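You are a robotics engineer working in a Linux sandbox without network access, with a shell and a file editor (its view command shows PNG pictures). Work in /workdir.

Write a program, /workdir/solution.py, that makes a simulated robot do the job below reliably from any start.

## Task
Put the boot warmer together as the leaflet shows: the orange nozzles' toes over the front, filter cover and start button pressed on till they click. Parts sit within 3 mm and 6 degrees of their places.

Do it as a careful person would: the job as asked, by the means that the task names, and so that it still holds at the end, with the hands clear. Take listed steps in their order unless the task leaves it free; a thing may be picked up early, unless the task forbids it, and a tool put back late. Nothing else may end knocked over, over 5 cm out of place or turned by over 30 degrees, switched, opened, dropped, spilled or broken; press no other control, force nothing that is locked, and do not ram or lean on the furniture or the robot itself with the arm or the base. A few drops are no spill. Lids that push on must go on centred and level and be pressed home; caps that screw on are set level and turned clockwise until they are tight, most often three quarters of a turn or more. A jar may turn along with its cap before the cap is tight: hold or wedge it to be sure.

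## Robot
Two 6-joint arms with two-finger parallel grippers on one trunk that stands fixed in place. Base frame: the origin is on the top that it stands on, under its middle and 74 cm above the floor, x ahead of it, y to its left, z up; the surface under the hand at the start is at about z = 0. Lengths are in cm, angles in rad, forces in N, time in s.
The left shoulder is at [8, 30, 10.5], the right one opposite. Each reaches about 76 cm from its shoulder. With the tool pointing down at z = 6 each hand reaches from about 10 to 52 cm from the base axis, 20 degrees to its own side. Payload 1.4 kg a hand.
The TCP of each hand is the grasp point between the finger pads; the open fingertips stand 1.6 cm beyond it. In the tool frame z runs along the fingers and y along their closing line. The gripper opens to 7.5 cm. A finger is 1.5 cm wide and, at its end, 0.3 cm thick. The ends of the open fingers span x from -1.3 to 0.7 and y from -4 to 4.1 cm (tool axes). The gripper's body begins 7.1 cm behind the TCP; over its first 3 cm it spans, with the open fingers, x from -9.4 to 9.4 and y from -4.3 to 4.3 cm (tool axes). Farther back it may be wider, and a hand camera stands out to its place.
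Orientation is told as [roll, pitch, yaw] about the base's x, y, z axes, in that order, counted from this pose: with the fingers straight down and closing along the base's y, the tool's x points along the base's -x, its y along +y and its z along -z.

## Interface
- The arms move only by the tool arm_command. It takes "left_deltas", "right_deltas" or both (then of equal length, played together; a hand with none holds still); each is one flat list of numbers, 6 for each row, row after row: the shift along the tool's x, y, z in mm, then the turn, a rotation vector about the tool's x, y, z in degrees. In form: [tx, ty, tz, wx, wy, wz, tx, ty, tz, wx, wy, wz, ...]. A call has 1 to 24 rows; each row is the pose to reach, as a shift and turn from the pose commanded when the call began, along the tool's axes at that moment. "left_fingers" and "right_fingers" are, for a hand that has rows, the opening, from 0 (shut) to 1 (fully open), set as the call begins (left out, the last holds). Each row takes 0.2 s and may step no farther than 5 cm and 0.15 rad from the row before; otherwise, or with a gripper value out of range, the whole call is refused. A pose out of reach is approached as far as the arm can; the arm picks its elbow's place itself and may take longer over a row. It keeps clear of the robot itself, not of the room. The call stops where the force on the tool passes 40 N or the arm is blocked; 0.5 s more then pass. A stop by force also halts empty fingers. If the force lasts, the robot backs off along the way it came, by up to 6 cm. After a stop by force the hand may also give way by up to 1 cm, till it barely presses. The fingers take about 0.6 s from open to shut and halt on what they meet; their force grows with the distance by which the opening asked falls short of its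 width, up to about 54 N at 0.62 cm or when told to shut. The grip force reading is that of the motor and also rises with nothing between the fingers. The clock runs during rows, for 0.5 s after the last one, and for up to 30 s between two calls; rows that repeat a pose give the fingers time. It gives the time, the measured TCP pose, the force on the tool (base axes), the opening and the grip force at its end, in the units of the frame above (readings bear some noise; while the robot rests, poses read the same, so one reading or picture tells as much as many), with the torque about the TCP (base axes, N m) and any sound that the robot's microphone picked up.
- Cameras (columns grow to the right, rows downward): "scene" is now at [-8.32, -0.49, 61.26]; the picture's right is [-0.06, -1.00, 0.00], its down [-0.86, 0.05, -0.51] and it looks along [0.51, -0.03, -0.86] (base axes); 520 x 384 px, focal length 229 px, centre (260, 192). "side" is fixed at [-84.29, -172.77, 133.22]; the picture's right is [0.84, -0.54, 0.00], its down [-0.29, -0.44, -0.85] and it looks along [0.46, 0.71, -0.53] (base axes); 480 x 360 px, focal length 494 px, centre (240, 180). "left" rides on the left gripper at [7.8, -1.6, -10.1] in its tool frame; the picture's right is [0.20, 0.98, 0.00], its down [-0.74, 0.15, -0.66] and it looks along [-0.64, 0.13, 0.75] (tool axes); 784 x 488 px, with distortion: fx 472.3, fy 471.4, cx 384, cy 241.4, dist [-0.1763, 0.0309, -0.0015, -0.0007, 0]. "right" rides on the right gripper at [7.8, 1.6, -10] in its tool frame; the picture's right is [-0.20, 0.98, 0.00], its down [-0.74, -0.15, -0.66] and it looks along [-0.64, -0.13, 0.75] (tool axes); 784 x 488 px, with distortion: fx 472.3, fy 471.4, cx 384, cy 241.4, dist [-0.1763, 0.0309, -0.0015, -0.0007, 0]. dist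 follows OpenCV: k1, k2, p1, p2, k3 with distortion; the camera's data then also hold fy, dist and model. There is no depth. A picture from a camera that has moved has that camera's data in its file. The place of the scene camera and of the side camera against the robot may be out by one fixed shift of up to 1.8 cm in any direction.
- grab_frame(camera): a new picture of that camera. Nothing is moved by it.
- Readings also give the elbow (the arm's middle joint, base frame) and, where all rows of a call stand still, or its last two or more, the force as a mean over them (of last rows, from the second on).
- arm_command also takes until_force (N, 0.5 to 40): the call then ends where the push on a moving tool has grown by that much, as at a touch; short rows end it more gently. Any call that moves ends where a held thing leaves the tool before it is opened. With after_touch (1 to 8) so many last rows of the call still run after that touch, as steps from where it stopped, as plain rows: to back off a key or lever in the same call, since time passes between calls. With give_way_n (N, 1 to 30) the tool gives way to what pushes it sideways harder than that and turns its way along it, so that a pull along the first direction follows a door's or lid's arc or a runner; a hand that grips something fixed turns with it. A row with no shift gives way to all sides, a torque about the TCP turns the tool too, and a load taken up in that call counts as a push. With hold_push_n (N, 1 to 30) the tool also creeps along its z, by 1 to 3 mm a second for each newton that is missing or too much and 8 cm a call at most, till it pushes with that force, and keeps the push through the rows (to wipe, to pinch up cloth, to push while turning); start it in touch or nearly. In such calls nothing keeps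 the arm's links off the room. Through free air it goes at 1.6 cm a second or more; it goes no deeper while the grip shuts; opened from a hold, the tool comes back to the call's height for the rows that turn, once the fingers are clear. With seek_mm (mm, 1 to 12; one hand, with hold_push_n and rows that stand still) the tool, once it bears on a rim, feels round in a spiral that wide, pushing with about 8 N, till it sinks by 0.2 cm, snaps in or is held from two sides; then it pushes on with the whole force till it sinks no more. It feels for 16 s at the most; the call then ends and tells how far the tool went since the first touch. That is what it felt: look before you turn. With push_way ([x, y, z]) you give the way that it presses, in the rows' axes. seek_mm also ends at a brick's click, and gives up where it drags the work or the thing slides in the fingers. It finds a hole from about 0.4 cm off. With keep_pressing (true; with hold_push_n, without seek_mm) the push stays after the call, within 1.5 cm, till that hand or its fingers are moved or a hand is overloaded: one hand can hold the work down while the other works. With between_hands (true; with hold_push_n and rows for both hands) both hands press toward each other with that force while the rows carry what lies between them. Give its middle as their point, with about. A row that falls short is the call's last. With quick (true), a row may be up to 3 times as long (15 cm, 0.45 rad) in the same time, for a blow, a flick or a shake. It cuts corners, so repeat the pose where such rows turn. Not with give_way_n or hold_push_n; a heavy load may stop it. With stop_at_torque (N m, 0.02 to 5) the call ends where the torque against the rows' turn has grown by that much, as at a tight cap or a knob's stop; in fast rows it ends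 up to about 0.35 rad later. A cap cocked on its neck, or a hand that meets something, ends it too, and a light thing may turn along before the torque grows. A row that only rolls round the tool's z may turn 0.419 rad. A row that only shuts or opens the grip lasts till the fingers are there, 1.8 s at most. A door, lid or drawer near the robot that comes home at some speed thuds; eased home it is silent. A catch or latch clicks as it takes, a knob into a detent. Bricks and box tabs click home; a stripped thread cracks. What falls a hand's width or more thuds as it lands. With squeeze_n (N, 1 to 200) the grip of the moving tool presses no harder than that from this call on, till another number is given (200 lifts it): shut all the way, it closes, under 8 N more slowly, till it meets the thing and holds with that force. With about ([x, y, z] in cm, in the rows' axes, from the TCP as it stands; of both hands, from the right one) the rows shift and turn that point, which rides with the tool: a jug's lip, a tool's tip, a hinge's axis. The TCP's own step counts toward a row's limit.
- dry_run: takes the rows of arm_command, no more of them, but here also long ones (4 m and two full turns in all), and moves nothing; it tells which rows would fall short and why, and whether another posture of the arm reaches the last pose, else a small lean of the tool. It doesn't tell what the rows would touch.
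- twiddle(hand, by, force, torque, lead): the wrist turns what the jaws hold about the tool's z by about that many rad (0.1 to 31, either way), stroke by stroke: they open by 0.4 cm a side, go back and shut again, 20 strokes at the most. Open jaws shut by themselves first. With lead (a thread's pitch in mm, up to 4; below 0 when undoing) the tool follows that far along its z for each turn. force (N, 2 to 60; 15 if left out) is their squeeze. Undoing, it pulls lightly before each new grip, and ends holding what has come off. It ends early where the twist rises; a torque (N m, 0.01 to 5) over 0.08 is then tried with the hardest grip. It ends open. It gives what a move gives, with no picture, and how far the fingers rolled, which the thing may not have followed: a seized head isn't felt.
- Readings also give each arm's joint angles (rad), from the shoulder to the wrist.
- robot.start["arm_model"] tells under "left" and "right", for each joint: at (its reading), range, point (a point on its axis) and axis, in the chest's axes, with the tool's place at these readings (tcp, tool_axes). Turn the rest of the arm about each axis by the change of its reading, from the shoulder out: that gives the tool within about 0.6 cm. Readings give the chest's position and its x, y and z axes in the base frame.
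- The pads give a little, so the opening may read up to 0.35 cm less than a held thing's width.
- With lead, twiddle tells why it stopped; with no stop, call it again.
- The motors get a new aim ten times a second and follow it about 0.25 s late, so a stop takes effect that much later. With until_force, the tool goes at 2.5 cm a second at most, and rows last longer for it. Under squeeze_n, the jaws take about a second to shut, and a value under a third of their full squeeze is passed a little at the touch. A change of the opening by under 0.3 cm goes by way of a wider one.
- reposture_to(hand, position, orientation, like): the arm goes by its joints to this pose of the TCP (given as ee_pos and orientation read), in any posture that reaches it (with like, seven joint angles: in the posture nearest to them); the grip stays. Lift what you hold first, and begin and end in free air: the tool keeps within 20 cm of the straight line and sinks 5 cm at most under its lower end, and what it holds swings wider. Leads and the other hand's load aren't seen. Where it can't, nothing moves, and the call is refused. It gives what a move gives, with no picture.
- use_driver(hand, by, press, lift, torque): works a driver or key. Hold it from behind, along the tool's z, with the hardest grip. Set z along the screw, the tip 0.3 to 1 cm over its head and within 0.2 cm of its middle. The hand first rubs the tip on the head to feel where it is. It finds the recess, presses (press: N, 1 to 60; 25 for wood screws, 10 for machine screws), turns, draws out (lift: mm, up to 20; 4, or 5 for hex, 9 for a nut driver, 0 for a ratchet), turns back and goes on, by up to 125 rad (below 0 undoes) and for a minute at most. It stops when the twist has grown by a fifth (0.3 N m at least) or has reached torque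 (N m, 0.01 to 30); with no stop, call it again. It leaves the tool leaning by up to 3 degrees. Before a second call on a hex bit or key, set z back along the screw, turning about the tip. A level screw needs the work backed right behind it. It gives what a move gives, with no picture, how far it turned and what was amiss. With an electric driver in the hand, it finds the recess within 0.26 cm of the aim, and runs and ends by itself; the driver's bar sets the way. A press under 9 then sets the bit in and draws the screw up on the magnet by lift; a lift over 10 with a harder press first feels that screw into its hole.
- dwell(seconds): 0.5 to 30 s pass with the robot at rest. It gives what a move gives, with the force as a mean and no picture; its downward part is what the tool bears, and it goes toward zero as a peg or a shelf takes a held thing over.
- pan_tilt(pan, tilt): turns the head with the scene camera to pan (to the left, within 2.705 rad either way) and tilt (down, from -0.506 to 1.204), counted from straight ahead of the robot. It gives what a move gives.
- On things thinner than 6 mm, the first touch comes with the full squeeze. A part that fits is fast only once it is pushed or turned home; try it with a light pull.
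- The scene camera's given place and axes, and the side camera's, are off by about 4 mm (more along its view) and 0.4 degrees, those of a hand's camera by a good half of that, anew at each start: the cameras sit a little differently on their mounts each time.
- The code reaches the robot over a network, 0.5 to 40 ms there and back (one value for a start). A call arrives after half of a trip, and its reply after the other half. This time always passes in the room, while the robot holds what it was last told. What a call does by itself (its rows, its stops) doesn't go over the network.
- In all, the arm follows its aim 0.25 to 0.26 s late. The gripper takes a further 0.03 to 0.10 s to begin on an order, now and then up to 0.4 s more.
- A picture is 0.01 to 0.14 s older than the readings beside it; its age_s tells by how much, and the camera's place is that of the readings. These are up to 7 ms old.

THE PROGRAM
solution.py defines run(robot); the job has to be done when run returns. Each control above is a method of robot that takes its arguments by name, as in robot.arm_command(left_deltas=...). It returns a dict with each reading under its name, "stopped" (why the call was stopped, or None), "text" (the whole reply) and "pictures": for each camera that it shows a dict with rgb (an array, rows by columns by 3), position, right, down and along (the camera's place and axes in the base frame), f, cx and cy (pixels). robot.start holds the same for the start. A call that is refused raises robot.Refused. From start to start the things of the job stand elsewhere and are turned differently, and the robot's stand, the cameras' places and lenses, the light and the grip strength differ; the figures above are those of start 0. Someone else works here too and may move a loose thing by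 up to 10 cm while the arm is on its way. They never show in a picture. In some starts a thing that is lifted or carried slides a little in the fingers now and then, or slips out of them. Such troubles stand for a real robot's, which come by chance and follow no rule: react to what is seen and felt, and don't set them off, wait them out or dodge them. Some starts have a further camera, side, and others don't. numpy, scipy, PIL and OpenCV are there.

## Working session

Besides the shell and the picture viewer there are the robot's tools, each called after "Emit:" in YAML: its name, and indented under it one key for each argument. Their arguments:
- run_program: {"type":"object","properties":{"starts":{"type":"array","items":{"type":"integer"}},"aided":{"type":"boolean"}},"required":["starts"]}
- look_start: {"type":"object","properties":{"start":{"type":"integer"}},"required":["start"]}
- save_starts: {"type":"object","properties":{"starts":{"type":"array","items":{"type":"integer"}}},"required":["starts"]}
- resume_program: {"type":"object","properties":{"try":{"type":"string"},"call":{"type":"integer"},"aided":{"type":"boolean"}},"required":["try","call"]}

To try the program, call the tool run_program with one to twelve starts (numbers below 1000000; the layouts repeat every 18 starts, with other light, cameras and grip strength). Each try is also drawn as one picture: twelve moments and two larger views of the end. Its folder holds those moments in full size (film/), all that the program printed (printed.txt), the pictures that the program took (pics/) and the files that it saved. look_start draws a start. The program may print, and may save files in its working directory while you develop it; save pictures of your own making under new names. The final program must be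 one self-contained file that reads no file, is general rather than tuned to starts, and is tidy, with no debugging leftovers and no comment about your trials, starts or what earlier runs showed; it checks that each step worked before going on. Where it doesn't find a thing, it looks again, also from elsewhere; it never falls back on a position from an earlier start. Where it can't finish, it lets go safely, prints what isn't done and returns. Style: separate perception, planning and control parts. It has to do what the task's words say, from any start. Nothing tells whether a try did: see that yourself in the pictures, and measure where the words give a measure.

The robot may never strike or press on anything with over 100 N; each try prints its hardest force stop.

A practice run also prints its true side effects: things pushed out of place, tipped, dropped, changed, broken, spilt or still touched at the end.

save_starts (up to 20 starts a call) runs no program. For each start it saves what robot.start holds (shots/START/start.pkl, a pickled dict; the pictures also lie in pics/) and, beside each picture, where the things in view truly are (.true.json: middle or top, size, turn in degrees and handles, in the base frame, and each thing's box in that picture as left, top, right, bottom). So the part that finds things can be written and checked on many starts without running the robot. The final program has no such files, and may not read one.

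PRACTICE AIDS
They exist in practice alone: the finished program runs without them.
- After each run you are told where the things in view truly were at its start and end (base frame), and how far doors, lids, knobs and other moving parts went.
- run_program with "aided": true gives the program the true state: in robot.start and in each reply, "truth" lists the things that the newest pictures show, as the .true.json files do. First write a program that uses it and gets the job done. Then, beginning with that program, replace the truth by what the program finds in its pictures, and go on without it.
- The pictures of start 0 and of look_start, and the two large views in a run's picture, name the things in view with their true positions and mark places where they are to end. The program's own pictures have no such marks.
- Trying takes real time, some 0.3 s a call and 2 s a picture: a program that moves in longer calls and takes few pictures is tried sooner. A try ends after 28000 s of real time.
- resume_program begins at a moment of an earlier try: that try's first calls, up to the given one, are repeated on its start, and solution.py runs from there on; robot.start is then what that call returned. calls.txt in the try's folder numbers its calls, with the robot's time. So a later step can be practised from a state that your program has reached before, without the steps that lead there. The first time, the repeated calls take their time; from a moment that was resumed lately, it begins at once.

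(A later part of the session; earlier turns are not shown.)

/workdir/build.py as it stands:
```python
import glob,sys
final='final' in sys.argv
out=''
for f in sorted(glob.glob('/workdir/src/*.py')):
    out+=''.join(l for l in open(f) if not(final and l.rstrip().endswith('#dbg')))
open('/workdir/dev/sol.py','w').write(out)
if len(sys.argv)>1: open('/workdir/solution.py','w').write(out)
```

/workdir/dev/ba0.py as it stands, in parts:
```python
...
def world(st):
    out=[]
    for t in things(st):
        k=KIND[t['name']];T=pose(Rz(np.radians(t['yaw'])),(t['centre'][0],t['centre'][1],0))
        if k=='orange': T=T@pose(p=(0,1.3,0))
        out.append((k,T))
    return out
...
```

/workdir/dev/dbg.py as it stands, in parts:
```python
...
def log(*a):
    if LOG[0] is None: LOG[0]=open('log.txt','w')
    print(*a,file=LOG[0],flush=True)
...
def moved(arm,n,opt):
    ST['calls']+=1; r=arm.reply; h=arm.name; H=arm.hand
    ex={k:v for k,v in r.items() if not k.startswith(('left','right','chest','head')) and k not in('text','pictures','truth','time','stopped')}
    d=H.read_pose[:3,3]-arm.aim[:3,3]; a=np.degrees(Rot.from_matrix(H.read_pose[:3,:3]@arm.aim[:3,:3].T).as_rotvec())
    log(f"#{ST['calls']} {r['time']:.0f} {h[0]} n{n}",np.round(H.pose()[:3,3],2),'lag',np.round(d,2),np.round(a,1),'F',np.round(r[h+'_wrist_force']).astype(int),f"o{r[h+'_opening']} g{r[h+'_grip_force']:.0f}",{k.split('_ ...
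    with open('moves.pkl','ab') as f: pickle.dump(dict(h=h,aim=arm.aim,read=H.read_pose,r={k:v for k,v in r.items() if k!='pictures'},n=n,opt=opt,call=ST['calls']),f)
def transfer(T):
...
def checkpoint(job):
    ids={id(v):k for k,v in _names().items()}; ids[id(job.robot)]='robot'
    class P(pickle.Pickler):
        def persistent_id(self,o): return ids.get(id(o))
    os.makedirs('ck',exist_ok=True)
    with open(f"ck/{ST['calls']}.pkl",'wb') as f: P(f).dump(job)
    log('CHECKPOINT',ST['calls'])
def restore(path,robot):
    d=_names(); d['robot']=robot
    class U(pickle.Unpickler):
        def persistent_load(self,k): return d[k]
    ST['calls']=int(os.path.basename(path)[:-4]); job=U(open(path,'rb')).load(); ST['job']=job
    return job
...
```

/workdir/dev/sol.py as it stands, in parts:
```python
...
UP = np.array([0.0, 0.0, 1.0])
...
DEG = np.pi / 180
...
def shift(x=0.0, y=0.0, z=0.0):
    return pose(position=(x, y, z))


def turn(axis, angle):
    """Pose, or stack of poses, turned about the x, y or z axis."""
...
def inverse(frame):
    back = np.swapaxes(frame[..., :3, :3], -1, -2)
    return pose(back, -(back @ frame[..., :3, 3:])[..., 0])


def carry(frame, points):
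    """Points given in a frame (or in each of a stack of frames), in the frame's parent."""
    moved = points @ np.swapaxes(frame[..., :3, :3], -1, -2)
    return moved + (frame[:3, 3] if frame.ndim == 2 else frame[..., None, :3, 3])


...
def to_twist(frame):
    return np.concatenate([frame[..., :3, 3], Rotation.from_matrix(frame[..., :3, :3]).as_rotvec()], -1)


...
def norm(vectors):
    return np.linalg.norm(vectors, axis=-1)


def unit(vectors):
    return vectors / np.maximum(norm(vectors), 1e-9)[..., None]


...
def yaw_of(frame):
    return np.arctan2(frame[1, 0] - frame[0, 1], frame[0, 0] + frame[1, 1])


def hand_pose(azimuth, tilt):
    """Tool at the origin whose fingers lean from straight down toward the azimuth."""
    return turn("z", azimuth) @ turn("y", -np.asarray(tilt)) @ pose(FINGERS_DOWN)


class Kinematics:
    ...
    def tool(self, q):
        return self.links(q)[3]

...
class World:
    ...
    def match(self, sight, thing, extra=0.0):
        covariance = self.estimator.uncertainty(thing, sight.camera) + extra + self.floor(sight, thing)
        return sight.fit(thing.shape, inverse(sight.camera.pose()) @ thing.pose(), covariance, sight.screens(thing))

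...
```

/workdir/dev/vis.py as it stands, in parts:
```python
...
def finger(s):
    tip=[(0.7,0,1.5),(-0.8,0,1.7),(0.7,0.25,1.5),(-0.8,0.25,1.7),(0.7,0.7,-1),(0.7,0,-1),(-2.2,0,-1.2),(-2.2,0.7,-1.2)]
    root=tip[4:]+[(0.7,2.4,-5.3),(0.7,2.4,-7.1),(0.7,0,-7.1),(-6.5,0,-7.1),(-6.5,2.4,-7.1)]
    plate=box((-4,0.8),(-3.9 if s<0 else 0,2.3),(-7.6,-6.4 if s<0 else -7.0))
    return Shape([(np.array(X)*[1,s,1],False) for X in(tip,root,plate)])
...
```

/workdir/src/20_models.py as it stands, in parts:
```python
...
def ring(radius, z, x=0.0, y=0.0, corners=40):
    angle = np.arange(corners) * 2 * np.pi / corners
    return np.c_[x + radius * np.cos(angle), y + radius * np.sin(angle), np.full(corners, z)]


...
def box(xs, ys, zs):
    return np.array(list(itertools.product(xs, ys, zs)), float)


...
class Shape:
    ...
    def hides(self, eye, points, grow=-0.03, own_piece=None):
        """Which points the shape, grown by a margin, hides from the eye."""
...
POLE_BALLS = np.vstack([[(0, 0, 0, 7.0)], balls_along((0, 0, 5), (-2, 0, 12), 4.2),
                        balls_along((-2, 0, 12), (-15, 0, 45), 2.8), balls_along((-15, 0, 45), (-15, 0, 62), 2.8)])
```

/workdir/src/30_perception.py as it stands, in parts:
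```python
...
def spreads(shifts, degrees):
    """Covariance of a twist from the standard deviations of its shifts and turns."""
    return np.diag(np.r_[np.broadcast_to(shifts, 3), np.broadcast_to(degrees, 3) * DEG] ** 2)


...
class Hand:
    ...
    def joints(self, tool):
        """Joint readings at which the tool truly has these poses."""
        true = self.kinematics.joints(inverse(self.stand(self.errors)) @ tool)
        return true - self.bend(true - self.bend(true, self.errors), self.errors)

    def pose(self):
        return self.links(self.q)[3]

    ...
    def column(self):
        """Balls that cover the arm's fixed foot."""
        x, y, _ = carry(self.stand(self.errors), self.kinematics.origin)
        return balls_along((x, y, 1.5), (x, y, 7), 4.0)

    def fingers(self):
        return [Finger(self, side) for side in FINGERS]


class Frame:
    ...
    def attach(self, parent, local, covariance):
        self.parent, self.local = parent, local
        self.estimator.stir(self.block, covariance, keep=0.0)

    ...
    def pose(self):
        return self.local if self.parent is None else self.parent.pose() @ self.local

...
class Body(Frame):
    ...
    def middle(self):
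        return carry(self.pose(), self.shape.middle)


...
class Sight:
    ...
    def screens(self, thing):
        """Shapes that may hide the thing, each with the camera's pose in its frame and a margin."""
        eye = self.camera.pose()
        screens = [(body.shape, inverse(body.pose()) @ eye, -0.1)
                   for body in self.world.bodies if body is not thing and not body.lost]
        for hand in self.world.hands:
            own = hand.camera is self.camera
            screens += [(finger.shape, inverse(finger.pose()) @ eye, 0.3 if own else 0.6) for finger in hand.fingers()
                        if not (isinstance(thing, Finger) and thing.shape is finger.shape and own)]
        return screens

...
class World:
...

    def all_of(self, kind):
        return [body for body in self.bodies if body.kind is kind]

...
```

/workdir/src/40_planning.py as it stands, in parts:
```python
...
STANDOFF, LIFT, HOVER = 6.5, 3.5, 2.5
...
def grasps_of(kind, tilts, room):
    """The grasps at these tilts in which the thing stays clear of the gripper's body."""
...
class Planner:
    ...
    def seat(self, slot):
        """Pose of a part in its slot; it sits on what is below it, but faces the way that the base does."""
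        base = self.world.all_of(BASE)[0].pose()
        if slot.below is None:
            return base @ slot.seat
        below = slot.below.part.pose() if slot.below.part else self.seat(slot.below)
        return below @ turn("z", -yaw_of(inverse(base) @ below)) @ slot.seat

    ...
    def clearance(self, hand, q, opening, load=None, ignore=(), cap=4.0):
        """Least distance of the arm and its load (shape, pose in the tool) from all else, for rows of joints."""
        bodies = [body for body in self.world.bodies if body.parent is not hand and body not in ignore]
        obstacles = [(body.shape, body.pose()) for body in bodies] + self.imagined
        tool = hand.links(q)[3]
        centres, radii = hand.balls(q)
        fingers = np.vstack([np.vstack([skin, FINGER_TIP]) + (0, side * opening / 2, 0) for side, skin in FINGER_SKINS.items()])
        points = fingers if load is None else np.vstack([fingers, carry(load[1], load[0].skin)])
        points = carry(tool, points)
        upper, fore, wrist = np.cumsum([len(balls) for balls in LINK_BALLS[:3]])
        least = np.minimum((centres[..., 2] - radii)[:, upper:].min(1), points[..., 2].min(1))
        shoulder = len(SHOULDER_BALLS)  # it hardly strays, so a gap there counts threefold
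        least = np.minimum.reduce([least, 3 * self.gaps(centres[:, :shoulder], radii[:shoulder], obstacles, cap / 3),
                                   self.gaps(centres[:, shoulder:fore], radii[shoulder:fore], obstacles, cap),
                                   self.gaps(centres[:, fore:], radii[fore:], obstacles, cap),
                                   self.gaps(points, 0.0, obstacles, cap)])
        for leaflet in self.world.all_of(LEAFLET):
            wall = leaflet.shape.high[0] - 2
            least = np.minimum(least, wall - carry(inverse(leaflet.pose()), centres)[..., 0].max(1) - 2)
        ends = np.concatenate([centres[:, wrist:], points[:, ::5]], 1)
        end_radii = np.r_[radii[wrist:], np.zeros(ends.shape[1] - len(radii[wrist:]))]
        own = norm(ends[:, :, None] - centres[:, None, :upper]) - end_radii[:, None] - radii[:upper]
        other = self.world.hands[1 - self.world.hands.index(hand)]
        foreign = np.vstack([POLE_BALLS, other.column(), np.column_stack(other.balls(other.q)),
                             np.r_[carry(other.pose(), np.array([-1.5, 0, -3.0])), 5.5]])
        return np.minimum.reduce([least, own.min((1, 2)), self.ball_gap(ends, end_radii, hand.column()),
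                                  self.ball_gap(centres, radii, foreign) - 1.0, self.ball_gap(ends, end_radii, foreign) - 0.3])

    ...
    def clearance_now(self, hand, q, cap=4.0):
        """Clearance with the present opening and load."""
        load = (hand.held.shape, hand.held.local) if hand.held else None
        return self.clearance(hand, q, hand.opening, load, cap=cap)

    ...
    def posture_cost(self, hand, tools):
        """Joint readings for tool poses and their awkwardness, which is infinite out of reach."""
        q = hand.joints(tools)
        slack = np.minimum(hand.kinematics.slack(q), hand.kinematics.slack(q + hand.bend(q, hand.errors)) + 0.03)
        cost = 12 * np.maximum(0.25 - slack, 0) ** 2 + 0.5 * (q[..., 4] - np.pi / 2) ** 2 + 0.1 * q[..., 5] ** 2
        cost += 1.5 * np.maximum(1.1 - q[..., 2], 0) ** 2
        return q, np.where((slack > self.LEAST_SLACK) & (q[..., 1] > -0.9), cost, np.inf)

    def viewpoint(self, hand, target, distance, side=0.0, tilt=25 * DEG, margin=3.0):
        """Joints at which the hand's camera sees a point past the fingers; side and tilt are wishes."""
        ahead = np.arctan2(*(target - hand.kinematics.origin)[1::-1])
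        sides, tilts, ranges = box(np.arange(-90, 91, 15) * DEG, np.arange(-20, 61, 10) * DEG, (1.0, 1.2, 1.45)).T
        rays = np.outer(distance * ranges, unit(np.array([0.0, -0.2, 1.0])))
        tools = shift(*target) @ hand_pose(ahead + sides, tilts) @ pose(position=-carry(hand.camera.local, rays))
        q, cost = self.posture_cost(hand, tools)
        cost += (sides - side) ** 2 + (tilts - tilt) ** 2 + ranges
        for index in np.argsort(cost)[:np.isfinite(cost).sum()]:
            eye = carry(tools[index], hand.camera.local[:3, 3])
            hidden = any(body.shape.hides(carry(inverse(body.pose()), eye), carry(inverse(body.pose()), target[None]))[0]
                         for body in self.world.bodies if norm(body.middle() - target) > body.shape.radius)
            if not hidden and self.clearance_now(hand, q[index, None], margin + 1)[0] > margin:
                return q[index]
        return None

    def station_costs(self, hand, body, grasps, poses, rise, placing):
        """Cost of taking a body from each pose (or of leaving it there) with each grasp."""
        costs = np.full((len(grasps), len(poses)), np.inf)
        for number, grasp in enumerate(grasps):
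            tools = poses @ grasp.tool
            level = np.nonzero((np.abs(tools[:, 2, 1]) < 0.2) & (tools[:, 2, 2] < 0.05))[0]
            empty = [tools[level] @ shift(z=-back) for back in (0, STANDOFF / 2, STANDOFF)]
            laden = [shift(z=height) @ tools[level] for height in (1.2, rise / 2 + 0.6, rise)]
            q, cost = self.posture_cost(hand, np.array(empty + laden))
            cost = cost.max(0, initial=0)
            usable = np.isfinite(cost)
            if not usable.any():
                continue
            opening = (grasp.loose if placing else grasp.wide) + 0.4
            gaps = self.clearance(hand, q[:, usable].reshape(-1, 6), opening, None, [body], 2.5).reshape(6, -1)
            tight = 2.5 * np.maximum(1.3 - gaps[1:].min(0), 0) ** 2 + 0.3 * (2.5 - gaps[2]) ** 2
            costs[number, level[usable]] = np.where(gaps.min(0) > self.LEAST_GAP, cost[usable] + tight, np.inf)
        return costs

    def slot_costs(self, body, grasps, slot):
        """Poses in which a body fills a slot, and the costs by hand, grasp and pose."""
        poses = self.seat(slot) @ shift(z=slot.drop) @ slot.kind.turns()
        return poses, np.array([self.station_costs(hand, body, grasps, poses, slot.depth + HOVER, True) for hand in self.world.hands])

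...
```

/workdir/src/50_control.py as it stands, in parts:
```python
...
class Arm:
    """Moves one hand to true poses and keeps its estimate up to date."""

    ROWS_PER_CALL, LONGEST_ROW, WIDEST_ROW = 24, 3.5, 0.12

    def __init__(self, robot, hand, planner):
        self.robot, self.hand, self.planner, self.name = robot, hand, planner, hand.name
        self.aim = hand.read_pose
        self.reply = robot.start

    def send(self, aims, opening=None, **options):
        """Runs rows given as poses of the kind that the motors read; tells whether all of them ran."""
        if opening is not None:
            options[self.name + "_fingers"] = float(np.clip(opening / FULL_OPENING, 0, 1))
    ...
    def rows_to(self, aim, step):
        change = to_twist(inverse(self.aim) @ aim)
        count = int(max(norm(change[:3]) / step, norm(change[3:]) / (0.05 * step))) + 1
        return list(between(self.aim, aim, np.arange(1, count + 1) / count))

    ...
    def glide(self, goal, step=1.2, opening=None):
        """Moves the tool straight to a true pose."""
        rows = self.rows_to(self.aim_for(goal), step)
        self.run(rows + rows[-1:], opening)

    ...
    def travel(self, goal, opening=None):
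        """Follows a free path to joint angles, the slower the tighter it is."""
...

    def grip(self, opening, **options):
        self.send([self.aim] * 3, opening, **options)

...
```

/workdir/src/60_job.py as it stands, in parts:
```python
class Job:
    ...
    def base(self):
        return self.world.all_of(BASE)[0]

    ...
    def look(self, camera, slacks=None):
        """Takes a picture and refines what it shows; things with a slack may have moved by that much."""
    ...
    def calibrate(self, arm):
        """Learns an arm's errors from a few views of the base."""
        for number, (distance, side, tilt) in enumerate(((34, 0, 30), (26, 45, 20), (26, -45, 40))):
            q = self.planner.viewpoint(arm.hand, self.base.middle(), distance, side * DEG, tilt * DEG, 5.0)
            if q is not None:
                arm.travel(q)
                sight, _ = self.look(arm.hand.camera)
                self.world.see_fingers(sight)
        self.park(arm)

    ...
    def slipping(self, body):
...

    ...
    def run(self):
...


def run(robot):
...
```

```bash
cd /workdir; R=runs/009_start12; grep -E "LOOK|CHECK|undersi|TRANS" $R/log.txt | cut -c1-260; ls $R/ck $R/pics | tr '\n' ' '
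```

```text
#7 LOOK 0 scene  | err base[-0.2   0.31 -0.15]t0/0.0
#9 LOOK 1 left base:0.91/0.8 pan:0.97/0.6 grey:0.93/0.8 grey:1.00/0.1 grey:0.98/1.0 cover:0.95/0.6 black:1.00/0.1 teal:0.99/0.8 orang:0.93/0.9 air:0.92/1.0 | err base[-0.13  0.29 -0.14]t0/0.1
#11 LOOK 2 left fing:0.65/0.6 fing:0.59/0.6 base:0.86/0.7 pan:0.93/0.4 grey:0.98/0.8 grey:0.95/0.4 teal:0.99/0.3 black:0.82/0.8 teal:1.00/0.5 grey:1.00/0.1 butto:1.00/0.5 | err base[-0.04  0.2  -0.14]t0/0.0
#13 LOOK 3 left fing:0.69/0.6 fing:0.55/0.6 base:0.88/0.7 pan:0.99/0.2 grey:0.93/0.9 grey:1.00/0.4 black:0.90/0.9 air:0.89/0.9 | err base[ 0.01  0.2  -0.14]t0/0.0
#16 LOOK 4 right fing:0.69/0.6 fing:0.62/0.6 base:0.86/0.8 pan:0.91/0.4 grey:0.95/0.9 teal:0.97/0.2 grey:0.98/0.2 orang:0.91/1.0 black:0.92/0.8 grey:0.85/0.9 cedar:0.98/0.2 grey:0.84/0.7 | err base[-0.12  0.26 -0.14]t0/0.1
#18 LOOK 5 right fing:0.61/0.6 fing:0.70/0.6 base:0.94/0.6 pan:0.93/0.3 grey:0.97/0.9 orang:0.91/0.8 grey:0.96/1.0 grey:0.65/0.3 teal:1.00/0.4 cedar:0.96/0.2 butto:1.00/1.0 | err base[-0.14  0.16 -0.14]t0/0.1
#20 LOOK 6 right fing:0.63/0.6 fing:0.72/0.6 base:0.88/0.7 pan:0.93/0.3 grey:0.98/0.8 teal:0.99/0.2 black:0.90/0.7 teal:0.98/0.9 butto:1.00/0.5 | err base[-0.15  0.16 -0.14]t0/0.1
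CHECKPOINT 21
#22 LOOK 7 scene fing:0.62/0.6 fing:0.73/0.6 base:0.93/1.0 pan:0.93/1.0 grey:0.93/1.0 cover:0.94/1.0 black:0.91/1.0 grey:0.92/0.9 orang:0.95/1.0 orang:0.86/1.0 grey:0.93/1.0 teal:0.99/1.0 grey:0.86/1.0 black:0.89/0.9 teal:0.99/1.0 air:0.97/1.0 cedar:0.96/1.0 b
TRANSFER start button left at [39.2 55.7 -0. ] -> slot [29.8  7.1  5. ] tilt 10 wide 5.0 cost 0.0 real 45s
#24 LOOK 8 left grey:0.98/0.4 butto:0.98/1.0 | err base[-0.24  0.07 -0.15]t0/0.0
#26 LOOK 9 left grey:0.98/0.2 butto:0.96/1.0 | err base[-0.24  0.09 -0.15]t0/0.0
CHECKPOINT 31
underside (np.float64(1.0933581192857256), array([ 0.43690827, -0.45812134,  2.05982724, -0.09879786,  0.63515802,  0.16232092]), array([ 0.48906363, -0.12876053,  1.19486288,  1.14349563,  0.6403931 , -0.53485191]), np.float64(19.808417957207528))
#34 LOOK 10 right butto:0.98/0.6 | err base[-0.24  0.09 -0.15]t0/0.0 butto[-0.37  0.04 -0.16]t85/84.5
#37 LOOK 11 left grey:0.98/0.2 grey:0.92/0.3 butto:1.00/0.4 | err base[-0.25  0.08 -0.15]t0/0.0 butto[-0.24  0.1   0.09]t0/0.7
#40 LOOK 12 left grey:0.99/0.1 grey:0.98/0.3 butto:1.00/0.4 | err base[-0.25  0.07 -0.15]t0/0.0 butto[-0.26  0.06  0.09]t1/0.7
#49 LOOK 13 left grey:0.99/0.3 butto:0.97/1.0 | err base[-0.22  0.08 -0.15]t0/0.0
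#51 LOOK 14 scene base:0.93/1.0 pan:0.93/1.0 grey:0.93/1.0 cover:0.94/1.0 black:0.90/1.0 grey:0.92/0.9 orang:0.94/1.0 orang:0.86/1.0 grey:0.94/1.0 teal:0.99/1.0 grey:0.87/1.0 black:0.89/0.9 teal:0.99/1.0 air:0.96/1.0 cedar:0.96/1.0 butto:0.97/1.0 | err base[-0
TRANSFER filter cover right at [ 33.5 -21.5  -0. ] -> slot [30.1 23.5  5. ] tilt 50 wide 7.5 cost 0.4 real 100s
#53 LOOK 15 right base:0.68/0.1 cover:0.82/0.9 orang:0.80/0.8 grey:0.91/0.9 teal:0.98/0.9 grey:0.82/0.6 | err base[-0.15  0.11 -0.14]t0/0.1
#55 LOOK 16 right base:0.40/0.1 cover:0.84/1.0 orang:0.84/0.6 grey:0.87/0.7 teal:0.97/0.4 grey:0.74/0.5 | err base[-0.1   0.12 -0.14]t0/0.1
CHECKPOINT 59
underside (np.float64(4.103812887173669), array([ 0.10012336, -0.68704953,  2.59613155, -1.25845721,  0.73485477,  0.7906906 ]), array([ 0.62265592,  0.25668439,  0.83058868,  1.21609707,  0.57433927, -0.51551616]), np.float64(23.059981867988302))
#62 LOOK 17 left cover:0.82/0.7 | err base[-0.09  0.13 -0.14]t0/0.0 cover[-0.05 -0.12  0.02]t71/72.8
#65 LOOK 18 right cover:0.89/1.0 base:0.61/0.1 orang:0.64/0.6 grey:0.89/1.0 teal:0.97/0.1 grey:0.90/0.4 | err base[-0.07  0.27 -0.14]t0/0.0 cover[-0.08  0.29 -0.04]t4/3.8
#70 LOOK 19 right cover:0.88/1.0 base:0.65/0.1 orang:0.61/0.6 grey:0.88/1.0 teal:0.98/0.1 grey:0.85/0.3 | err base[-0.04  0.34 -0.14]t0/0.1 cover[-0.04  0.36  0.  ]t0/0.8
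#83 LOOK 20 right base:0.70/0.1 cover:0.86/1.0 orang:0.84/0.7 grey:0.92/0.9 teal:0.99/0.8 grey:0.85/0.6 | err base[-0.    0.4  -0.14]t0/0.0
runs/009_start12/ck: 21.pkl 31.pkl 59.pkl  runs/009_start12/pics: 000_left.json 000_left.png 000_right.json 000_right.png 000_scene.json 000_scene.png 000_side.json 000_side.png 009_scene.json 009_scene.png 012_left.json 012_left.png 014_left.json 014_left.png 017_left.json 017_left.png 021_right.json 021_right.png 023_right.json 023_right.png 025_right.json 025_right.png 028_scene.json 028_scene.png 030_left.json 030_left.png 033_left.json 033_left.png 043_right.json 043_right.png 047_left.json 047_left.png 051_left.json 051_left.png 061_left.json 061_left.png 064_scene.json 064_scene.png 066_right.json 066_right.png 069_right.json 069_right.png 078_left.json 078_left.png 082_right.json 082_right.png 088_right.json 088_right.png 103_right.json 103_right.png 
```

```bash
cd /workdir; python3 - <<'E'
import cv2,numpy as np
a=cv2.imread('runs/009_start12/pics/043_right.png')[::-1,::-1]; b=cv2.imread('runs/009_start12/pics/078_left.png')[::-1,::-1]
g=lambda x:((x/255.)**0.55*255).astype('uint8')
A=cv2.resize(g(a[270:410,330:470]),None,fx=4,fy=4,interpolation=cv2.INTER_CUBIC); B=cv2.resize(g(b[200:480,230:570]),None,fx=2,fy=2,interpolation=cv2.INTER_CUBIC)
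cv2.imwrite('v/a.jpg',np.hstack([A,B]))
E
```

```text
(no output)
```

View /workdir/v/a.jpg

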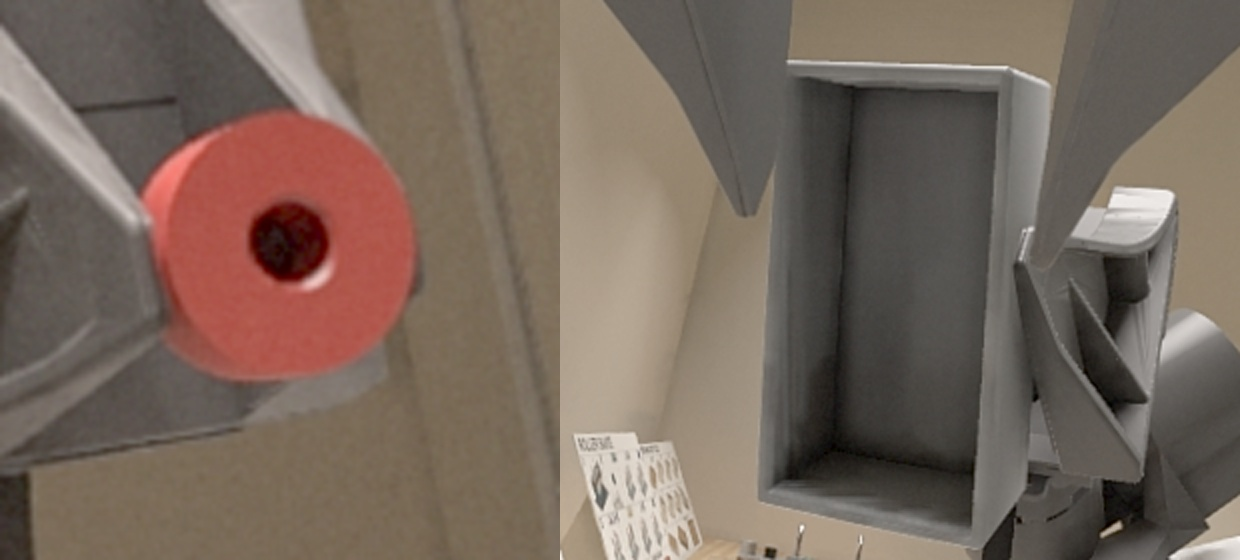

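```bash
cd /workdir
python3 - <<'E'
p='src/40_planning.py'; s=open(p).read()
old=s[s.index("    def viewpoint(self"):s.index("    def station_costs")]
new='''    def views(self, hand, target, distance):
        """Ways for the hand's camera to see a point past the fingers: joints, cost, side, tilt and eye."""
        ahead = np.arctan2(*(target - hand.kinematics.origin)[1::-1])
        sides, tilts, ranges = box(np.arange(-90, 91, 15) * DEG, np.arange(-20, 61, 10) * DEG, (1.0, 1.25, 1.6)).T
        rays = np.outer(distance * ranges, unit(np.array([0.0, -0.2, 1.0])))
        tools = shift(*target) @ hand_pose(ahead + sides, tilts) @ pose(position=-carry(hand.camera.local, rays))
        q, cost = self.posture_cost(hand, tools)
        return q, cost + ranges, sides, tilts, (tools @ hand.camera.local)[:, :3, 3]

    def in_sight(self, hand, eye, points, subject):
        """The share of the points that neither the other arm nor a thing, but for the subject, hides."""
        other = self.world.other(hand)
        balls = np.vstack([POLE_BALLS, other.column(), np.column_stack(other.balls(other.q))])
        rays = points - eye
        along = np.clip((balls[:, :3] - eye) @ rays.T / (rays * rays).sum(1), 0, 1)
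        shown = (norm(eye + along[..., None] * rays - balls[:, None, :3]) > balls[:, 3:]).all(0)
        for thing in other.fingers() + [body for body in self.world.bodies if body is not subject]:
            back = inverse(thing.pose())
            shown &= ~thing.shape.hides(carry(back, eye), carry(back, points))
        return shown.mean()

    def best_view(self, hand, q, cost, eyes, points, subject, margin):
        """The cheapest of the views that is free and shows the points, or None."""
        best, least = None, np.inf
        for index in np.argsort(cost)[:np.isfinite(cost).sum()]:
            if cost[index] >= least:
                break
            shown = self.in_sight(hand, eyes[index], points, subject)
            total = cost[index] + 4 * (1 - shown)
            if shown > 0.3 and total < least and self.clearance_now(hand, q[index, None], margin + 1)[0] > margin:
                best, least = q[index], total
        return best

    def viewpoint(self, hand, target, distance, subject=None, side=0.0, tilt=25 * DEG, margin=4.0):
        """Joints at which the hand's camera sees a point; side and tilt are wishes."""
        q, cost, sides, tilts, eyes = self.views(hand, target, distance)
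        cost += (sides - side) ** 2 + (tilts - tilt) ** 2
        return self.best_view(hand, q, cost, eyes, target + ring(1.5, 0, corners=6), subject, margin)

    def cross_view(self, hand, body):
        """Joints at which the hand's camera sees a body across the line of sight of the other hand's."""
        target = body.pose()[:3, 3]
        q, cost, _, tilts, eyes = self.views(hand, target, 26)
        sight = unit((target - self.world.other(hand).camera.pose()[:3, 3])[:2])
        cost = 0.4 * cost + 3 * (unit((target - eyes)[:, :2]) @ sight) ** 2 + (tilts - 30 * DEG) ** 2
        return self.best_view(hand, q, cost, eyes, carry(body.pose(), body.shape.skin), body, 4.0)

'''
s=s.replace(old,new).replace("other = self.world.hands[1 - self.world.hands.index(hand)]","other = self.world.other(hand)")
open(p,'w').write(s)
p='src/30_perception.py'; s=open(p).read()
s=s.replace('''    def all_of(self, kind):''','''    def other(self, hand):
        return self.hands[1 - self.hands.index(hand)]

    def all_of(self, kind):''')
open(p,'w').write(s)
p='src/60_job.py'; s=open(p).read()
s=s.replace("self.base.middle(), distance, side * DEG","self.base.middle(), distance, self.base, side * DEG")
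open(p,'w').write(s)
p='src/50_control.py'; s=open(p).read()
s=s.replace('''    def grip(self''','''    def pressing(self, aim, force, point):
        """The aim at which the soft joints press a point of the tool straight down by that much more."""
        kinematics = self.hand.kinematics
        heights = carry(kinematics.tool(self.hand.q + 1e-4 * np.eye(7, 6)), point[None])[:, 0, 2]
        levers = (heights[:6] - heights[6]) / 1e-4 / 100
        return kinematics.tool(kinematics.joints(aim) - force * levers / self.STIFFNESS)

    def grip(self''').replace('''= 24, 3.5, 0.12
''','''= 24, 3.5, 0.12
    STIFFNESS = np.array([80.0, 80.0, 80.0, 10.0, 10.0, 10.0])  # of the joints, in N m per rad
''')
open(p,'w').write(s)
p='dev/dbg.py'; s=open(p).read()
s=s.replace("""r['stopped'] or '',ex or '')""","""r['stopped'] or '',ex or '',[l for l in r['text'].split('\\n') if not l.startswith(('left','right','chest','head','time'))] or '')""")
s=s.replace("""    with open('moves.pkl','ab')""","""    if r.get('truth'): ST['mtruth']=r['truth']
    with open('moves.pkl','ab')""")
open(p,'w').write(s)
E
cat > dev/exp.py <<'E'
def experiment(robot):
    job=dbg.restore('/workdir/runs/009_start12/ck/31.pkl',robot)
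    W=job.world; P=job.planner; slot=job.steps[2][0]
    hand=next(h for h in W.hands if h.held); body=hand.held; arm=job.arms[hand]; other=W.other(hand)
    grasps=[g for g in grasps_of(slot.kind,[10],2.2)]
    goals,costs=P.slot_costs(body,grasps,slot); goal=goals[np.argmin(costs[W.hands.index(hand),0])]
    # keep body's own yaw consistent with the chosen grasp
    facing=yaw_of(inverse(P.seat(slot))@goal)
    off=np.zeros(3)
    def tool_at(h): return shift(*off)@shift(z=h)@P.seat(slot)@turn('z',facing)@inverse(body.local)
    def rel(): 
        r=to_twist(inverse(P.seat(slot)@turn('z',facing))@body.pose())*[1,1,1,57,57,57]; dbg.log('   rel',np.round(r,2)); return r[2]
    d=slot.depth; pt=body.local[:3,3]
    arm.travel(hand.joints(tool_at(d+HOVER)))
    job.look(hand.camera,{body:job.slipping(body)}); rel()
    q=P.cross_view(other,body); job.arms[other].travel(q)
    job.look(other.camera); rel()
    arm.glide(tool_at(d+0.6)); job.look(hand.camera); rel(); job.look(other.camera); rel()
    dbg.checkpoint(job)
    for o in ((0.25,0,0),(0,0.3,0),(-0.2,-0.2,0),(0,0,0)):
        off[:]=o; dbg.log('OFFSET',o)
        arm.glide(tool_at(d+0.6)); arm.glide(tool_at(d+0.3),0.4); rel()
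        arm.glide(tool_at(d-0.5),0.3); h=rel()
        centre=arm.pressing(arm.aim,2,pt)
        for r in (0.15,0.3,0.45,0.6):
            if h<d-0.3: break
            arm.run([shift(*p)@centre for p in ring(r,0,corners=8)]+[centre]); h=rel()
        job.look(other.camera,{body:job.slipping(body)}); rel()
        if o!=(0,0,0): arm.glide(shift(z=1.5)@hand.pose(),0.5); job.look(hand.camera,{body:job.slipping(body)}); rel()
    centre=arm.aim
    for f in (4,8,12,16,20,25,30,35):
        arm.send(arm.rows_to(arm.pressing(centre,f,pt),0.6)); rel()
        if 'click' in arm.reply['text']: break
    arm.run(arm.rows_to(centre,1.0)); rel(); job.look(other.camera,{body:job.slipping(body)}); rel()
    arm.grip(4.2); hand.held=None; body.attach(job.base,slot.seat,spreads(0.2,3))
    arm.glide(hand.pose()@shift(z=-STANDOFF)); job.look(hand.camera); job.look(other.camera); dbg.log(np.round(to_twist(inverse(slot.seat)@body.local),2))
E
python3 build.py dev
```

```text
(no output)
```

Emit:
resume_program:
  try: "009_start12"
  call: 31
  aided: true

```text
start 12: the program ran to its end; ended at 126 s after 53 calls; force stops 0; side effects: none; picture: runs/010_start12/film.png
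truly, at the start (base frame, cm): boot warmer base middle [35.0, 16.4, 3.6], turned -91.0 degrees; drip pan middle [37.8, 36.9, 0.8], turned 0.0 degrees; long grey tube middle [58.1, 56.1, 5.2], turned -117.0 degrees; long grey tube middle [52.0, 45.2, 5.2], turned 42.0 degrees; long grey tube middle [48.0, 10.3, 5.2], turned 87.0 degrees; long grey tube middle [42.2, -3.2, 5.2], turned -1.0 degrees; short black tube middle [49.2, 23.7, 3.7], turned 102.0 degrees; orange boot nozzle middle [18.4, 39.3, 3.2], turned -108.0 degrees; teal glove nozzle middle [32.8, 46.9, 3.4], turned -116.0 degrees; short black tube middle [13.9, -3.7, 3.7], turned 76.0 degrees; orange boot nozzle middle [39.2, -12.8, 3.2], turned -115.0 degrees; teal glove nozzle middle [33.2, -4.3, 3.4], turned -131.0 degrees; air filter middle [25.4, -3.5, 1.6], turned 119.0 degrees; cedar cartridge middle [14.6, 16.2, 1.6], turned -101.0 degrees; filter cover middle [33.8, -21.5, 1.9], turned 17.0 degrees; start button middle [39.3, 55.4, 0.9], turned -67.0 degrees
truly, at the end (base frame, cm): boot warmer base middle [35.0, 16.4, 3.6], turned -91.0 degrees; drip pan middle [37.8, 36.9, 0.8], turned 0.0 degrees; long grey tube middle [58.1, 56.1, 5.2], turned -117.0 degrees; long grey tube middle [52.0, 45.2, 5.2], turned 42.0 degrees; long grey tube middle [48.0, 10.3, 5.2], turned 87.0 degrees; long grey tube middle [42.2, -3.2, 5.2], turned -1.0 degrees; short black tube middle [49.2, 23.7, 3.7], turned 102.0 degrees; orange boot nozzle middle [18.4, 39.3, 3.2], turned -108.0 degrees; teal glove nozzle middle [32.8, 46.9, 3.4], turned -116.0 degrees; short black tube middle [13.9, -3.7, 3.7], turned 76.0 degrees; orange boot nozzle middle [39.2, -12.8, 3.2], turned -115.0 degrees; teal glove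 nozzle middle [33.2, -4.3, 3.4], turned -131.0 degrees; air filter middle [25.4, -3.5, 1.6], turned 119.0 degrees; cedar cartridge middle [14.6, 16.2, 1.6], turned -101.0 degrees; filter cover middle [33.8, -21.5, 1.9], turned 17.0 degrees; start button middle [30.0, 6.9, 6.0], turned -147.0 degrees
```

```bash
cd /workdir; cat > dev/lg.py <<'E'
import sys,re
for l in open(sys.argv[1]+'/log.txt').read().split('\n')[int(sys.argv[2]) if len(sys.argv)>2 else 0:int(sys.argv[3]) if len(sys.argv)>3 else None]:
    if 'LOOK' in l:
        keep=sys.argv[4].split(',') if len(sys.argv)>4 else None
        if keep: l=' '.join(w for w in re.sub(r'\s+(?=[^\[]*\])',',',l).split() if not re.match(r'[a-z]+[:\[]',w) or any(w.startswith(k) for k in keep))
    print(re.sub(r'\[ ','[',re.sub(r' +',' ',l))[:200])
E
python3 dev/lg.py runs/010_start12 0 200 base,butto
```

```text
#32 61 l n20 [29.73 7.29 10.55] lag [0.21 0.12 0.26] [0.2 -0.8 0.2] F [0 -1 3] o2.66 g32 
#33 LOOK 0 left base:0.88/0.3 butto:1.00/0.4 | err base[-0.27,0.08,-0.14]t0/0.0 butto[-0.33,0.2,0.12]t1/1.0
 rel [0.04 0.15 3.77 0.7 -0.7 -0.14]
#34 66 r n18 [21.8 -3.34 11. ] lag [0.07 -0.16 -0. ] [-0.3 -0.2 0. ] F [1 1 2] o7.51 g0 
#35 LOOK 1 right base:0.88/0.8 | err base[-0.25,0.11,-0.15]t0/0.1 butto[-0.31,0.23,0.11]t1/1.1
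 rel [0.04 0.15 3.77 0.7 -0.69 -0.14]
#36 68 l n3 [29.48 7.31 8.56] lag [0.17 0.24 0.5 ] [0.7 -0.6 0. ] F [0 0 1] o2.66 g32 
#37 LOOK 2 left base:0.86/0.2 butto:1.00/0.4 | err base[-0.24,0.06,-0.14]t0/0.1 butto[-0.31,0.16,0.04]t1/0.2
 rel [-0.1 0.12 1.69 0.15 0.15 0.03]
#38 LOOK 3 right base:0.84/0.7 | err base[-0.24,0.07,-0.15]t0/0.1 butto[-0.31,0.17,0.04]t1/0.2
 rel [-0.1 0.12 1.69 0.14 0.15 0.04]
CHECKPOINT 38
OFFSET (0.25, 0, 0)
#39 69 l n2 [29.54 7.18 8.23] lag [-0.04 0.27 0.4 ] [0.6 -0.3 0.1] F [-1 0 0] o2.66 g32 
#40 70 l n2 [29.82 6.93 7.99] lag [-0.03 0.04 0.33] [0.2 -0.5 0.1] F [0 0 1] o2.66 g32 
 rel [0.35 0.02 1.14 -0.27 -0.41 0.06]
#41 72 l n4 [29.83 6.98 7.86] lag [0. -0.13 0.93] [-0.2 -0.7 0.2] F [1 -2 6] o2.66 g32 
 rel [0.33 0.07 1.01 -0.17 -0.41 0.09]
#42 74 l n9 [29.85 6.99 7.86] lag [0.08 -0.2 1.31] [-0.7 -0.9 0.4] F [1 -2 6] o2.66 g32 
 rel [0.33 0.09 1.01 -0.28 -0.41 0.18]
#43 76 l n9 [29.87 7.02 7.88] lag [0.1 -0.18 1.33] [-0.8 -0.8 0.3] F [5 -6 8] o2.66 g32 
 rel [0.33 0.12 1.03 -0.45 -0.42 0.16]
#44 79 l n9 [29.87 6.97 7.86] lag [0.1 -0.23 1.32] [-0.6 -0.7 0.5] F [2 -2 7] o2.66 g32 
 rel [0.36 0.08 1.01 -0.43 -0.19 0.29]
#45 81 l n9 [29.9 6.97 7.85] lag [0.13 -0.22 1.3 ] [-0.6 -1. 0.4] F [0 -3 7] o2.66 g32 
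 rel [0.38 0.11 1.01 -0.2 -0.4 0.22]
#46 LOOK 4 right base:0.86/0.6 | err base[-0.25,0.09,-0.15]t0/0.1 butto[-0.29,0.26,0.05]t0/0.5
 rel [0.38 0.11 1.01 -0.2 -0.4 0.22]
#47 83 l n5 [29.84 7.12 8.35] lag [0.07 -0.11 0.32] [-0.2 -0.6 0.4] F [-2 1 -2] o2.66 g32 
#48 LOOK 5 left base:0.87/0.2 butto:1.00/0.4 | err base[-0.24,0.08,-0.15]t0/0.1 butto[-0.3,0.11,0.03]t1/0.3
 rel [0.32 0.16 1.49 -0.3 0.03 0.15]
OFFSET (0, 0.3, 0)
#49 84 l n2 [29.49 7.5 8.08] lag [0.06 -0.08 0.07] [0.1 0.2 0.1] F [2 -3 1] o2.66 g32 
#50 85 l n2 [29.5 7.56 8.11] lag [0.02 0.02 0.12] [0.4 0. 0.1] F [2 -1 1] o2.66 g32 
 rel [-0.32 0.26 1.25 0.3 0.09 -0.05]
#51 86 l n4 [29.5 7.57 7.85] lag [-0.03 0.12 0.71] [0.5 0. 0. ] F [2 -2 5] o2.66 g32 
 rel [-0.33 0.26 0.99 0.08 0.08 -0.02]
#52 89 l n9 [29.51 7.57 7.85] lag [0.02 0.06 1.06] [-0.1 -0.6 0. ] F [1 -1 6] o2.66 g32 
 rel [-0.31 0.27 0.98 0.16 -0.25 -0. ]
#53 91 l n9 [29.55 7.57 7.85] lag [0.06 0.05 1.06] [-0.2 -0.7 0.1] F [2 -2 5] o2.66 g32 
 rel [-0.27 0.29 0.99 0.11 -0.37 0.04]
#54 93 l n9 [29.55 7.54 7.86] lag [0.06 0.03 1.07] [-0.1 -0.8 0.2] F [3 -4 7] o2.66 g32 
 rel [-0.26 0.28 1. 0.27 -0.42 0.13]
#55 96 l n9 [29.57 7.57 7.87] lag [0.08 0.06 1.08] [0.2 -0.9 0.1] F [2 -1 6] o2.66 g32 
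 rel [-0.27 0.32 1.01 0.54 -0.24 0.13]
#56 LOOK 6 right base:0.85/0.6 | err base[-0.3,0.08,-0.15]t0/0.1 butto[-0.46,0.24,-0.05]t1/0.7
 rel [-0.27 0.32 1.01 0.53 -0.23 0.13]
#57 97 l n5 [29.62 7.52 8.44] lag [0.19 0. 0.14] [0.4 -0.8 0.2] F [-2 2 -1] o2.66 g32 
#58 LOOK 7 left base:0.87/0.2 butto:1.00/0.4 | err base[-0.31,0.04,-0.15]t0/0.1 butto[-0.38,0.15,0.01]t1/0.8
 rel [-0.09 0.42 1.57 0.63 -0.28 0.16]
OFFSET (-0.2, -0.2, 0)
#59 99 l n2 [29.28 7.14 8.41] lag [0.27 0.2 0.2 ] [0.6 -0.8 0.3] F [-2 2 -1] o2.66 g32 
#60 100 l n3 [29.21 6.87 8.34] lag [0.22 0.15 0.46] [0.4 -0.7 0.1] F [-1 1 0] o2.66 g32 
 rel [0. -0.37 1.46 -0.22 -0.03 -0.2 ]
#61 101 l n5 [29.27 6.88 7.78] lag [0.21 0.1 0.96] [0. -0.9 -0. ] F [1 -1 4] o2.66 g31 
 rel [0.05 -0.32 0.91 -0.15 -0.42 -0.18]
#62 104 l n9 [29.3 6.95 7.72] lag [0.3 0.09 1.27] [0. -1.1 0.1] F [-2 1 4] o2.66 g32 
 rel [0.01 -0.24 0.84 0.05 -0.08 -0.02]
#63 106 l n9 [29.26 7.01 7.01] lag [0.26 0.15 0.59] [0.7 -0.6 0.1] F [2 0 3] o2.66 g32 
 rel [-0.09 -0.22 0.14 0.16 0.78 0.02]
#64 LOOK 8 right base:0.86/0.6 | err base[-0.34,0.04,-0.15]t0/0.1 butto[-0.55,0.09,-0.02]t2/0.7
 rel [-0.09 -0.22 0.14 0.16 0.78 0.02]
#65 108 l n5 [29.2 7.06 7.71] lag [0.22 0.2 -0.2 ] [1. -0.4 0.1] F [0 0 -2] o2.66 g32 
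#66 LOOK 9 left base:0.86/0.2 butto:1.00/0.4 | err base[-0.33,0.02,-0.15]t0/0.1 butto[-0.4,0.06,-0.03]t2/0.9
 rel [-0.05 -0.05 0.83 0.27 0.95 0.16]
OFFSET (0, 0, 0)
#67 109 l n2 [29.32 7.06 8.49] lag [0.2 0.16 -0.07] [0.9 -0.6 0.3] F [0 -1 -1] o2.66 g32 
#68 110 l n3 [29.34 6.99 8.51] lag [0.12 0.04 0.35] [0.5 -0.5 0.1] F [0 -2 0] o2.66 g32 
 rel [0.03 -0.17 1.63 -0.36 -0.26 -0.2 ]
#69 112 l n6 [29.37 7.1 7.39] lag [0.05 0.04 0.45] [0.2 -0.4 -0. ] F [3 -3 3] o2.66 g31 
 rel [-0.04 -0.07 0.51 -0.26 -0.14 -0.19]
#70 LOOK 10 right base:0.86/0.6 | err base[-0.39,0.01,-0.15]t0/0.1 butto[-0.47,0.05,-0.05]t1/0.3
 rel [-0.04 -0.07 0.51 -0.27 -0.14 -0.19]
#71 113 l n2 [29.37 7.22 6.98] lag [0.2 0.01 0.78] [-0.2 -1. 0. ] F [0 -1 4] o2.66 g32 
 rel [-0.09 0.07 0.1 -0.06 0.16 -0.16]
#72 114 l n2 [29.35 7.19 6.94] lag [0.28 -0.14 1.48] [-0.7 -1.5 -0.1] F [-4 2 5] o2.66 g32 
 rel [-0.09 0.04 0.06 -0.02 0.39 -0.27]
#73 115 l n2 [29.41 7.18 6.82] lag [0.43 -0.28 2.09] [-1.6 -2. 0. ] F [0 0 10] o2.66 g32 {'heard': 'snap'} ['heard: snap']
 rel [-0.04 0.07 -0.06 -0.25 0.33 -0.2 ]
#74 116 l n2 [29.36 7.18 6.81] lag [0.5 -0.46 2.8 ] [-2.3 -2.7 0.1] F [-2 2 13] o2.66 g32 
 rel [-0.07 0.04 -0.07 -0.09 0.27 -0.18]
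#75 117 l n2 [29.37 7.19 6.79] lag [0.65 -0.62 3.49] [-3. -3.3 -0. ] F [-1 1 15] o2.66 g32 
 rel [-0.08 0.04 -0.09 -0.14 0.28 -0.3 ]
#76 118 l n2 [29.38 7.21 6.77] lag [0.85 -0.84 4.36] [-3.7 -4. 0.3] F [-1 0 21] o2.66 g32 
 rel [-0.09 0.07 -0.12 -0.05 0.44 -0.06]
#77 119 l n2 [29.32 7.25 6.58] lag [0.95 -1. 5.06] [-4.3 -4.6 0.2] F [-1 2 26] o2.66 g32 
 rel [-0.16 0.06 -0.3 0.04 0.73 -0.16]
#78 120 l n2 [29.28 7.32 6.07] lag [1.04 -1.08 5.43] [-4.5 -4.8 0.3] F [-3 2 28] o2.7 g32 
 rel [-0.27 0.07 -0.82 0.01 1.24 -0.05]
#79 122 l n7 [29.33 7.12 6.94] lag [0.1 0.07 0. ] [0.3 -0.2 0.1] F [0 0 -1] o2.66 g32 {'heard': 'pop'} ['heard: pop']
 rel [-0.04 -0.04 0.06 -0.44 0.14 -0.13]
#80 LOOK 11 right base:0.85/0.6 | err base[-0.44,0.01,-0.15]t0/0.1 butto[-0.6,0.07,-0.29]t0/0.4
 rel [-0.04 -0.04 0.06 -0.44 0.14 -0.13]
#81 123 l n3 [29.25 7.21 6.93] lag [0.06 0.16 -0.01] [0.5 -0. 0.1] F [0 0 -2] o4.18 g0 {'fingers': 0.56} 
#82 125 l n7 [28.57 7.79 13.27] lag [0.09 0.05 -0.09] [0.5 0. 0.1] F [1 0 -2] o4.18 g0 
#83 LOOK 12 left base:0.95/0.3 butto:0.97/1.0 | err base[-0.4,0.,-0.15]t0/0.1
#84 LOOK 13 right base:0.85/0.7 butto:0.95/1.0 | err base[-0.43,0.,-0.15]t0/0.1
[0.01 0.04 0.13 0.01 0.01 0. ]
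```

```bash
cd /workdir; python3 - <<'E'
import cv2,numpy as np
a=cv2.imread('runs/010_start12/ov/003.jpg')
cv2.imwrite('v/a.jpg',a[100:732,200:1000])
E
```

```text
(no output)
```

View /workdir/v/a.jpg

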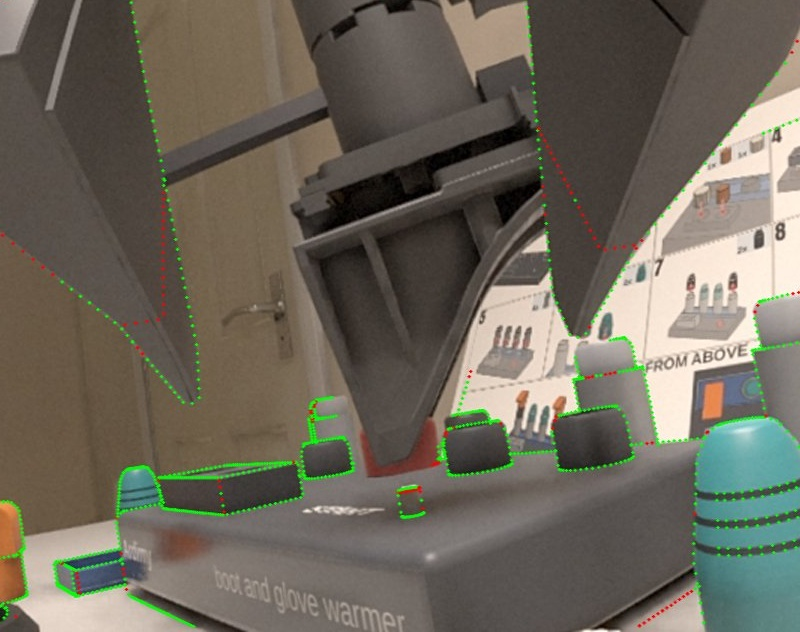

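```bash
cd /workdir
python3 - <<'E'
p='src/30_perception.py'; s=open(p).read()
s=s.replace('''            screens += [(finger.shape, inverse(finger.pose()) @ eye, 0.3 if own else 0.6) for finger in hand.fingers()
''','''            margin = 0.2 if thing is not None and thing is hand.held else 0.3 if own else 0.6
            screens += [(finger.shape, inverse(finger.pose()) @ eye, margin) for finger in hand.fingers()
''')
open(p,'w').write(s)
E
cat > dev/exp.py <<'E'
def experiment(robot):
    job=dbg.restore('/workdir/runs/010_start12/ck/38.pkl',robot)
    W=job.world; P=job.planner; slot=job.steps[2][0]
    hand=next(h for h in W.hands if h.held); body=hand.held; arm=job.arms[hand]; other=W.other(hand)
    facing=yaw_of(inverse(P.seat(slot))@body.pose())
    off=np.zeros(3)
    def tool_at(h): return shift(*off)@shift(z=h)@P.seat(slot)@turn('z',facing)@inverse(body.local)
    def rel(t=''): 
        r=to_twist(inverse(P.seat(slot)@turn('z',facing))@body.pose())*[1,1,1,57,57,57]; dbg.log('   rel',t,np.round(r,2)); return r
    d=slot.depth; pt=body.local[:3,3]
    def looks():
        job.look(other.camera); rel('obs'); job.look(hand.camera); return rel('own')
    looks()
    for k in range(6):
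        dbg.log('TRIAL',k)
        arm.glide(tool_at(d+0.8)); arm.glide(tool_at(d+0.4),0.4); rel(); looks()
        arm.glide(tool_at(d-0.6),0.3); r=rel('IN?'); 
        if r[2]>d-0.3: looks()
        arm.glide(shift(z=1.3)@hand.pose(),0.5)
    for o in ((0.3,0,0),(0,0.3,0),(-0.3,0,0)):
        off[:]=o; dbg.log('OFFSET',o)
        arm.glide(tool_at(d+0.8)); arm.glide(tool_at(d+0.4),0.4); rel()
        arm.glide(tool_at(d-0.2),0.3); rel()
        arm.send([arm.aim]*2,hold_push_n=4,seek_mm=5,push_way=(arm.aim[:3,:3].T@-UP).tolist()); r=rel('SEEK')
        job.look(hand.camera,{body:job.slipping(body)}); rel()
        for _ in range(3):
            if rel()[2]<d+0.3: arm.glide(shift(z=1.3)@hand.pose(),0.5)
E
python3 build.py dev
```

```text
(no output)
```

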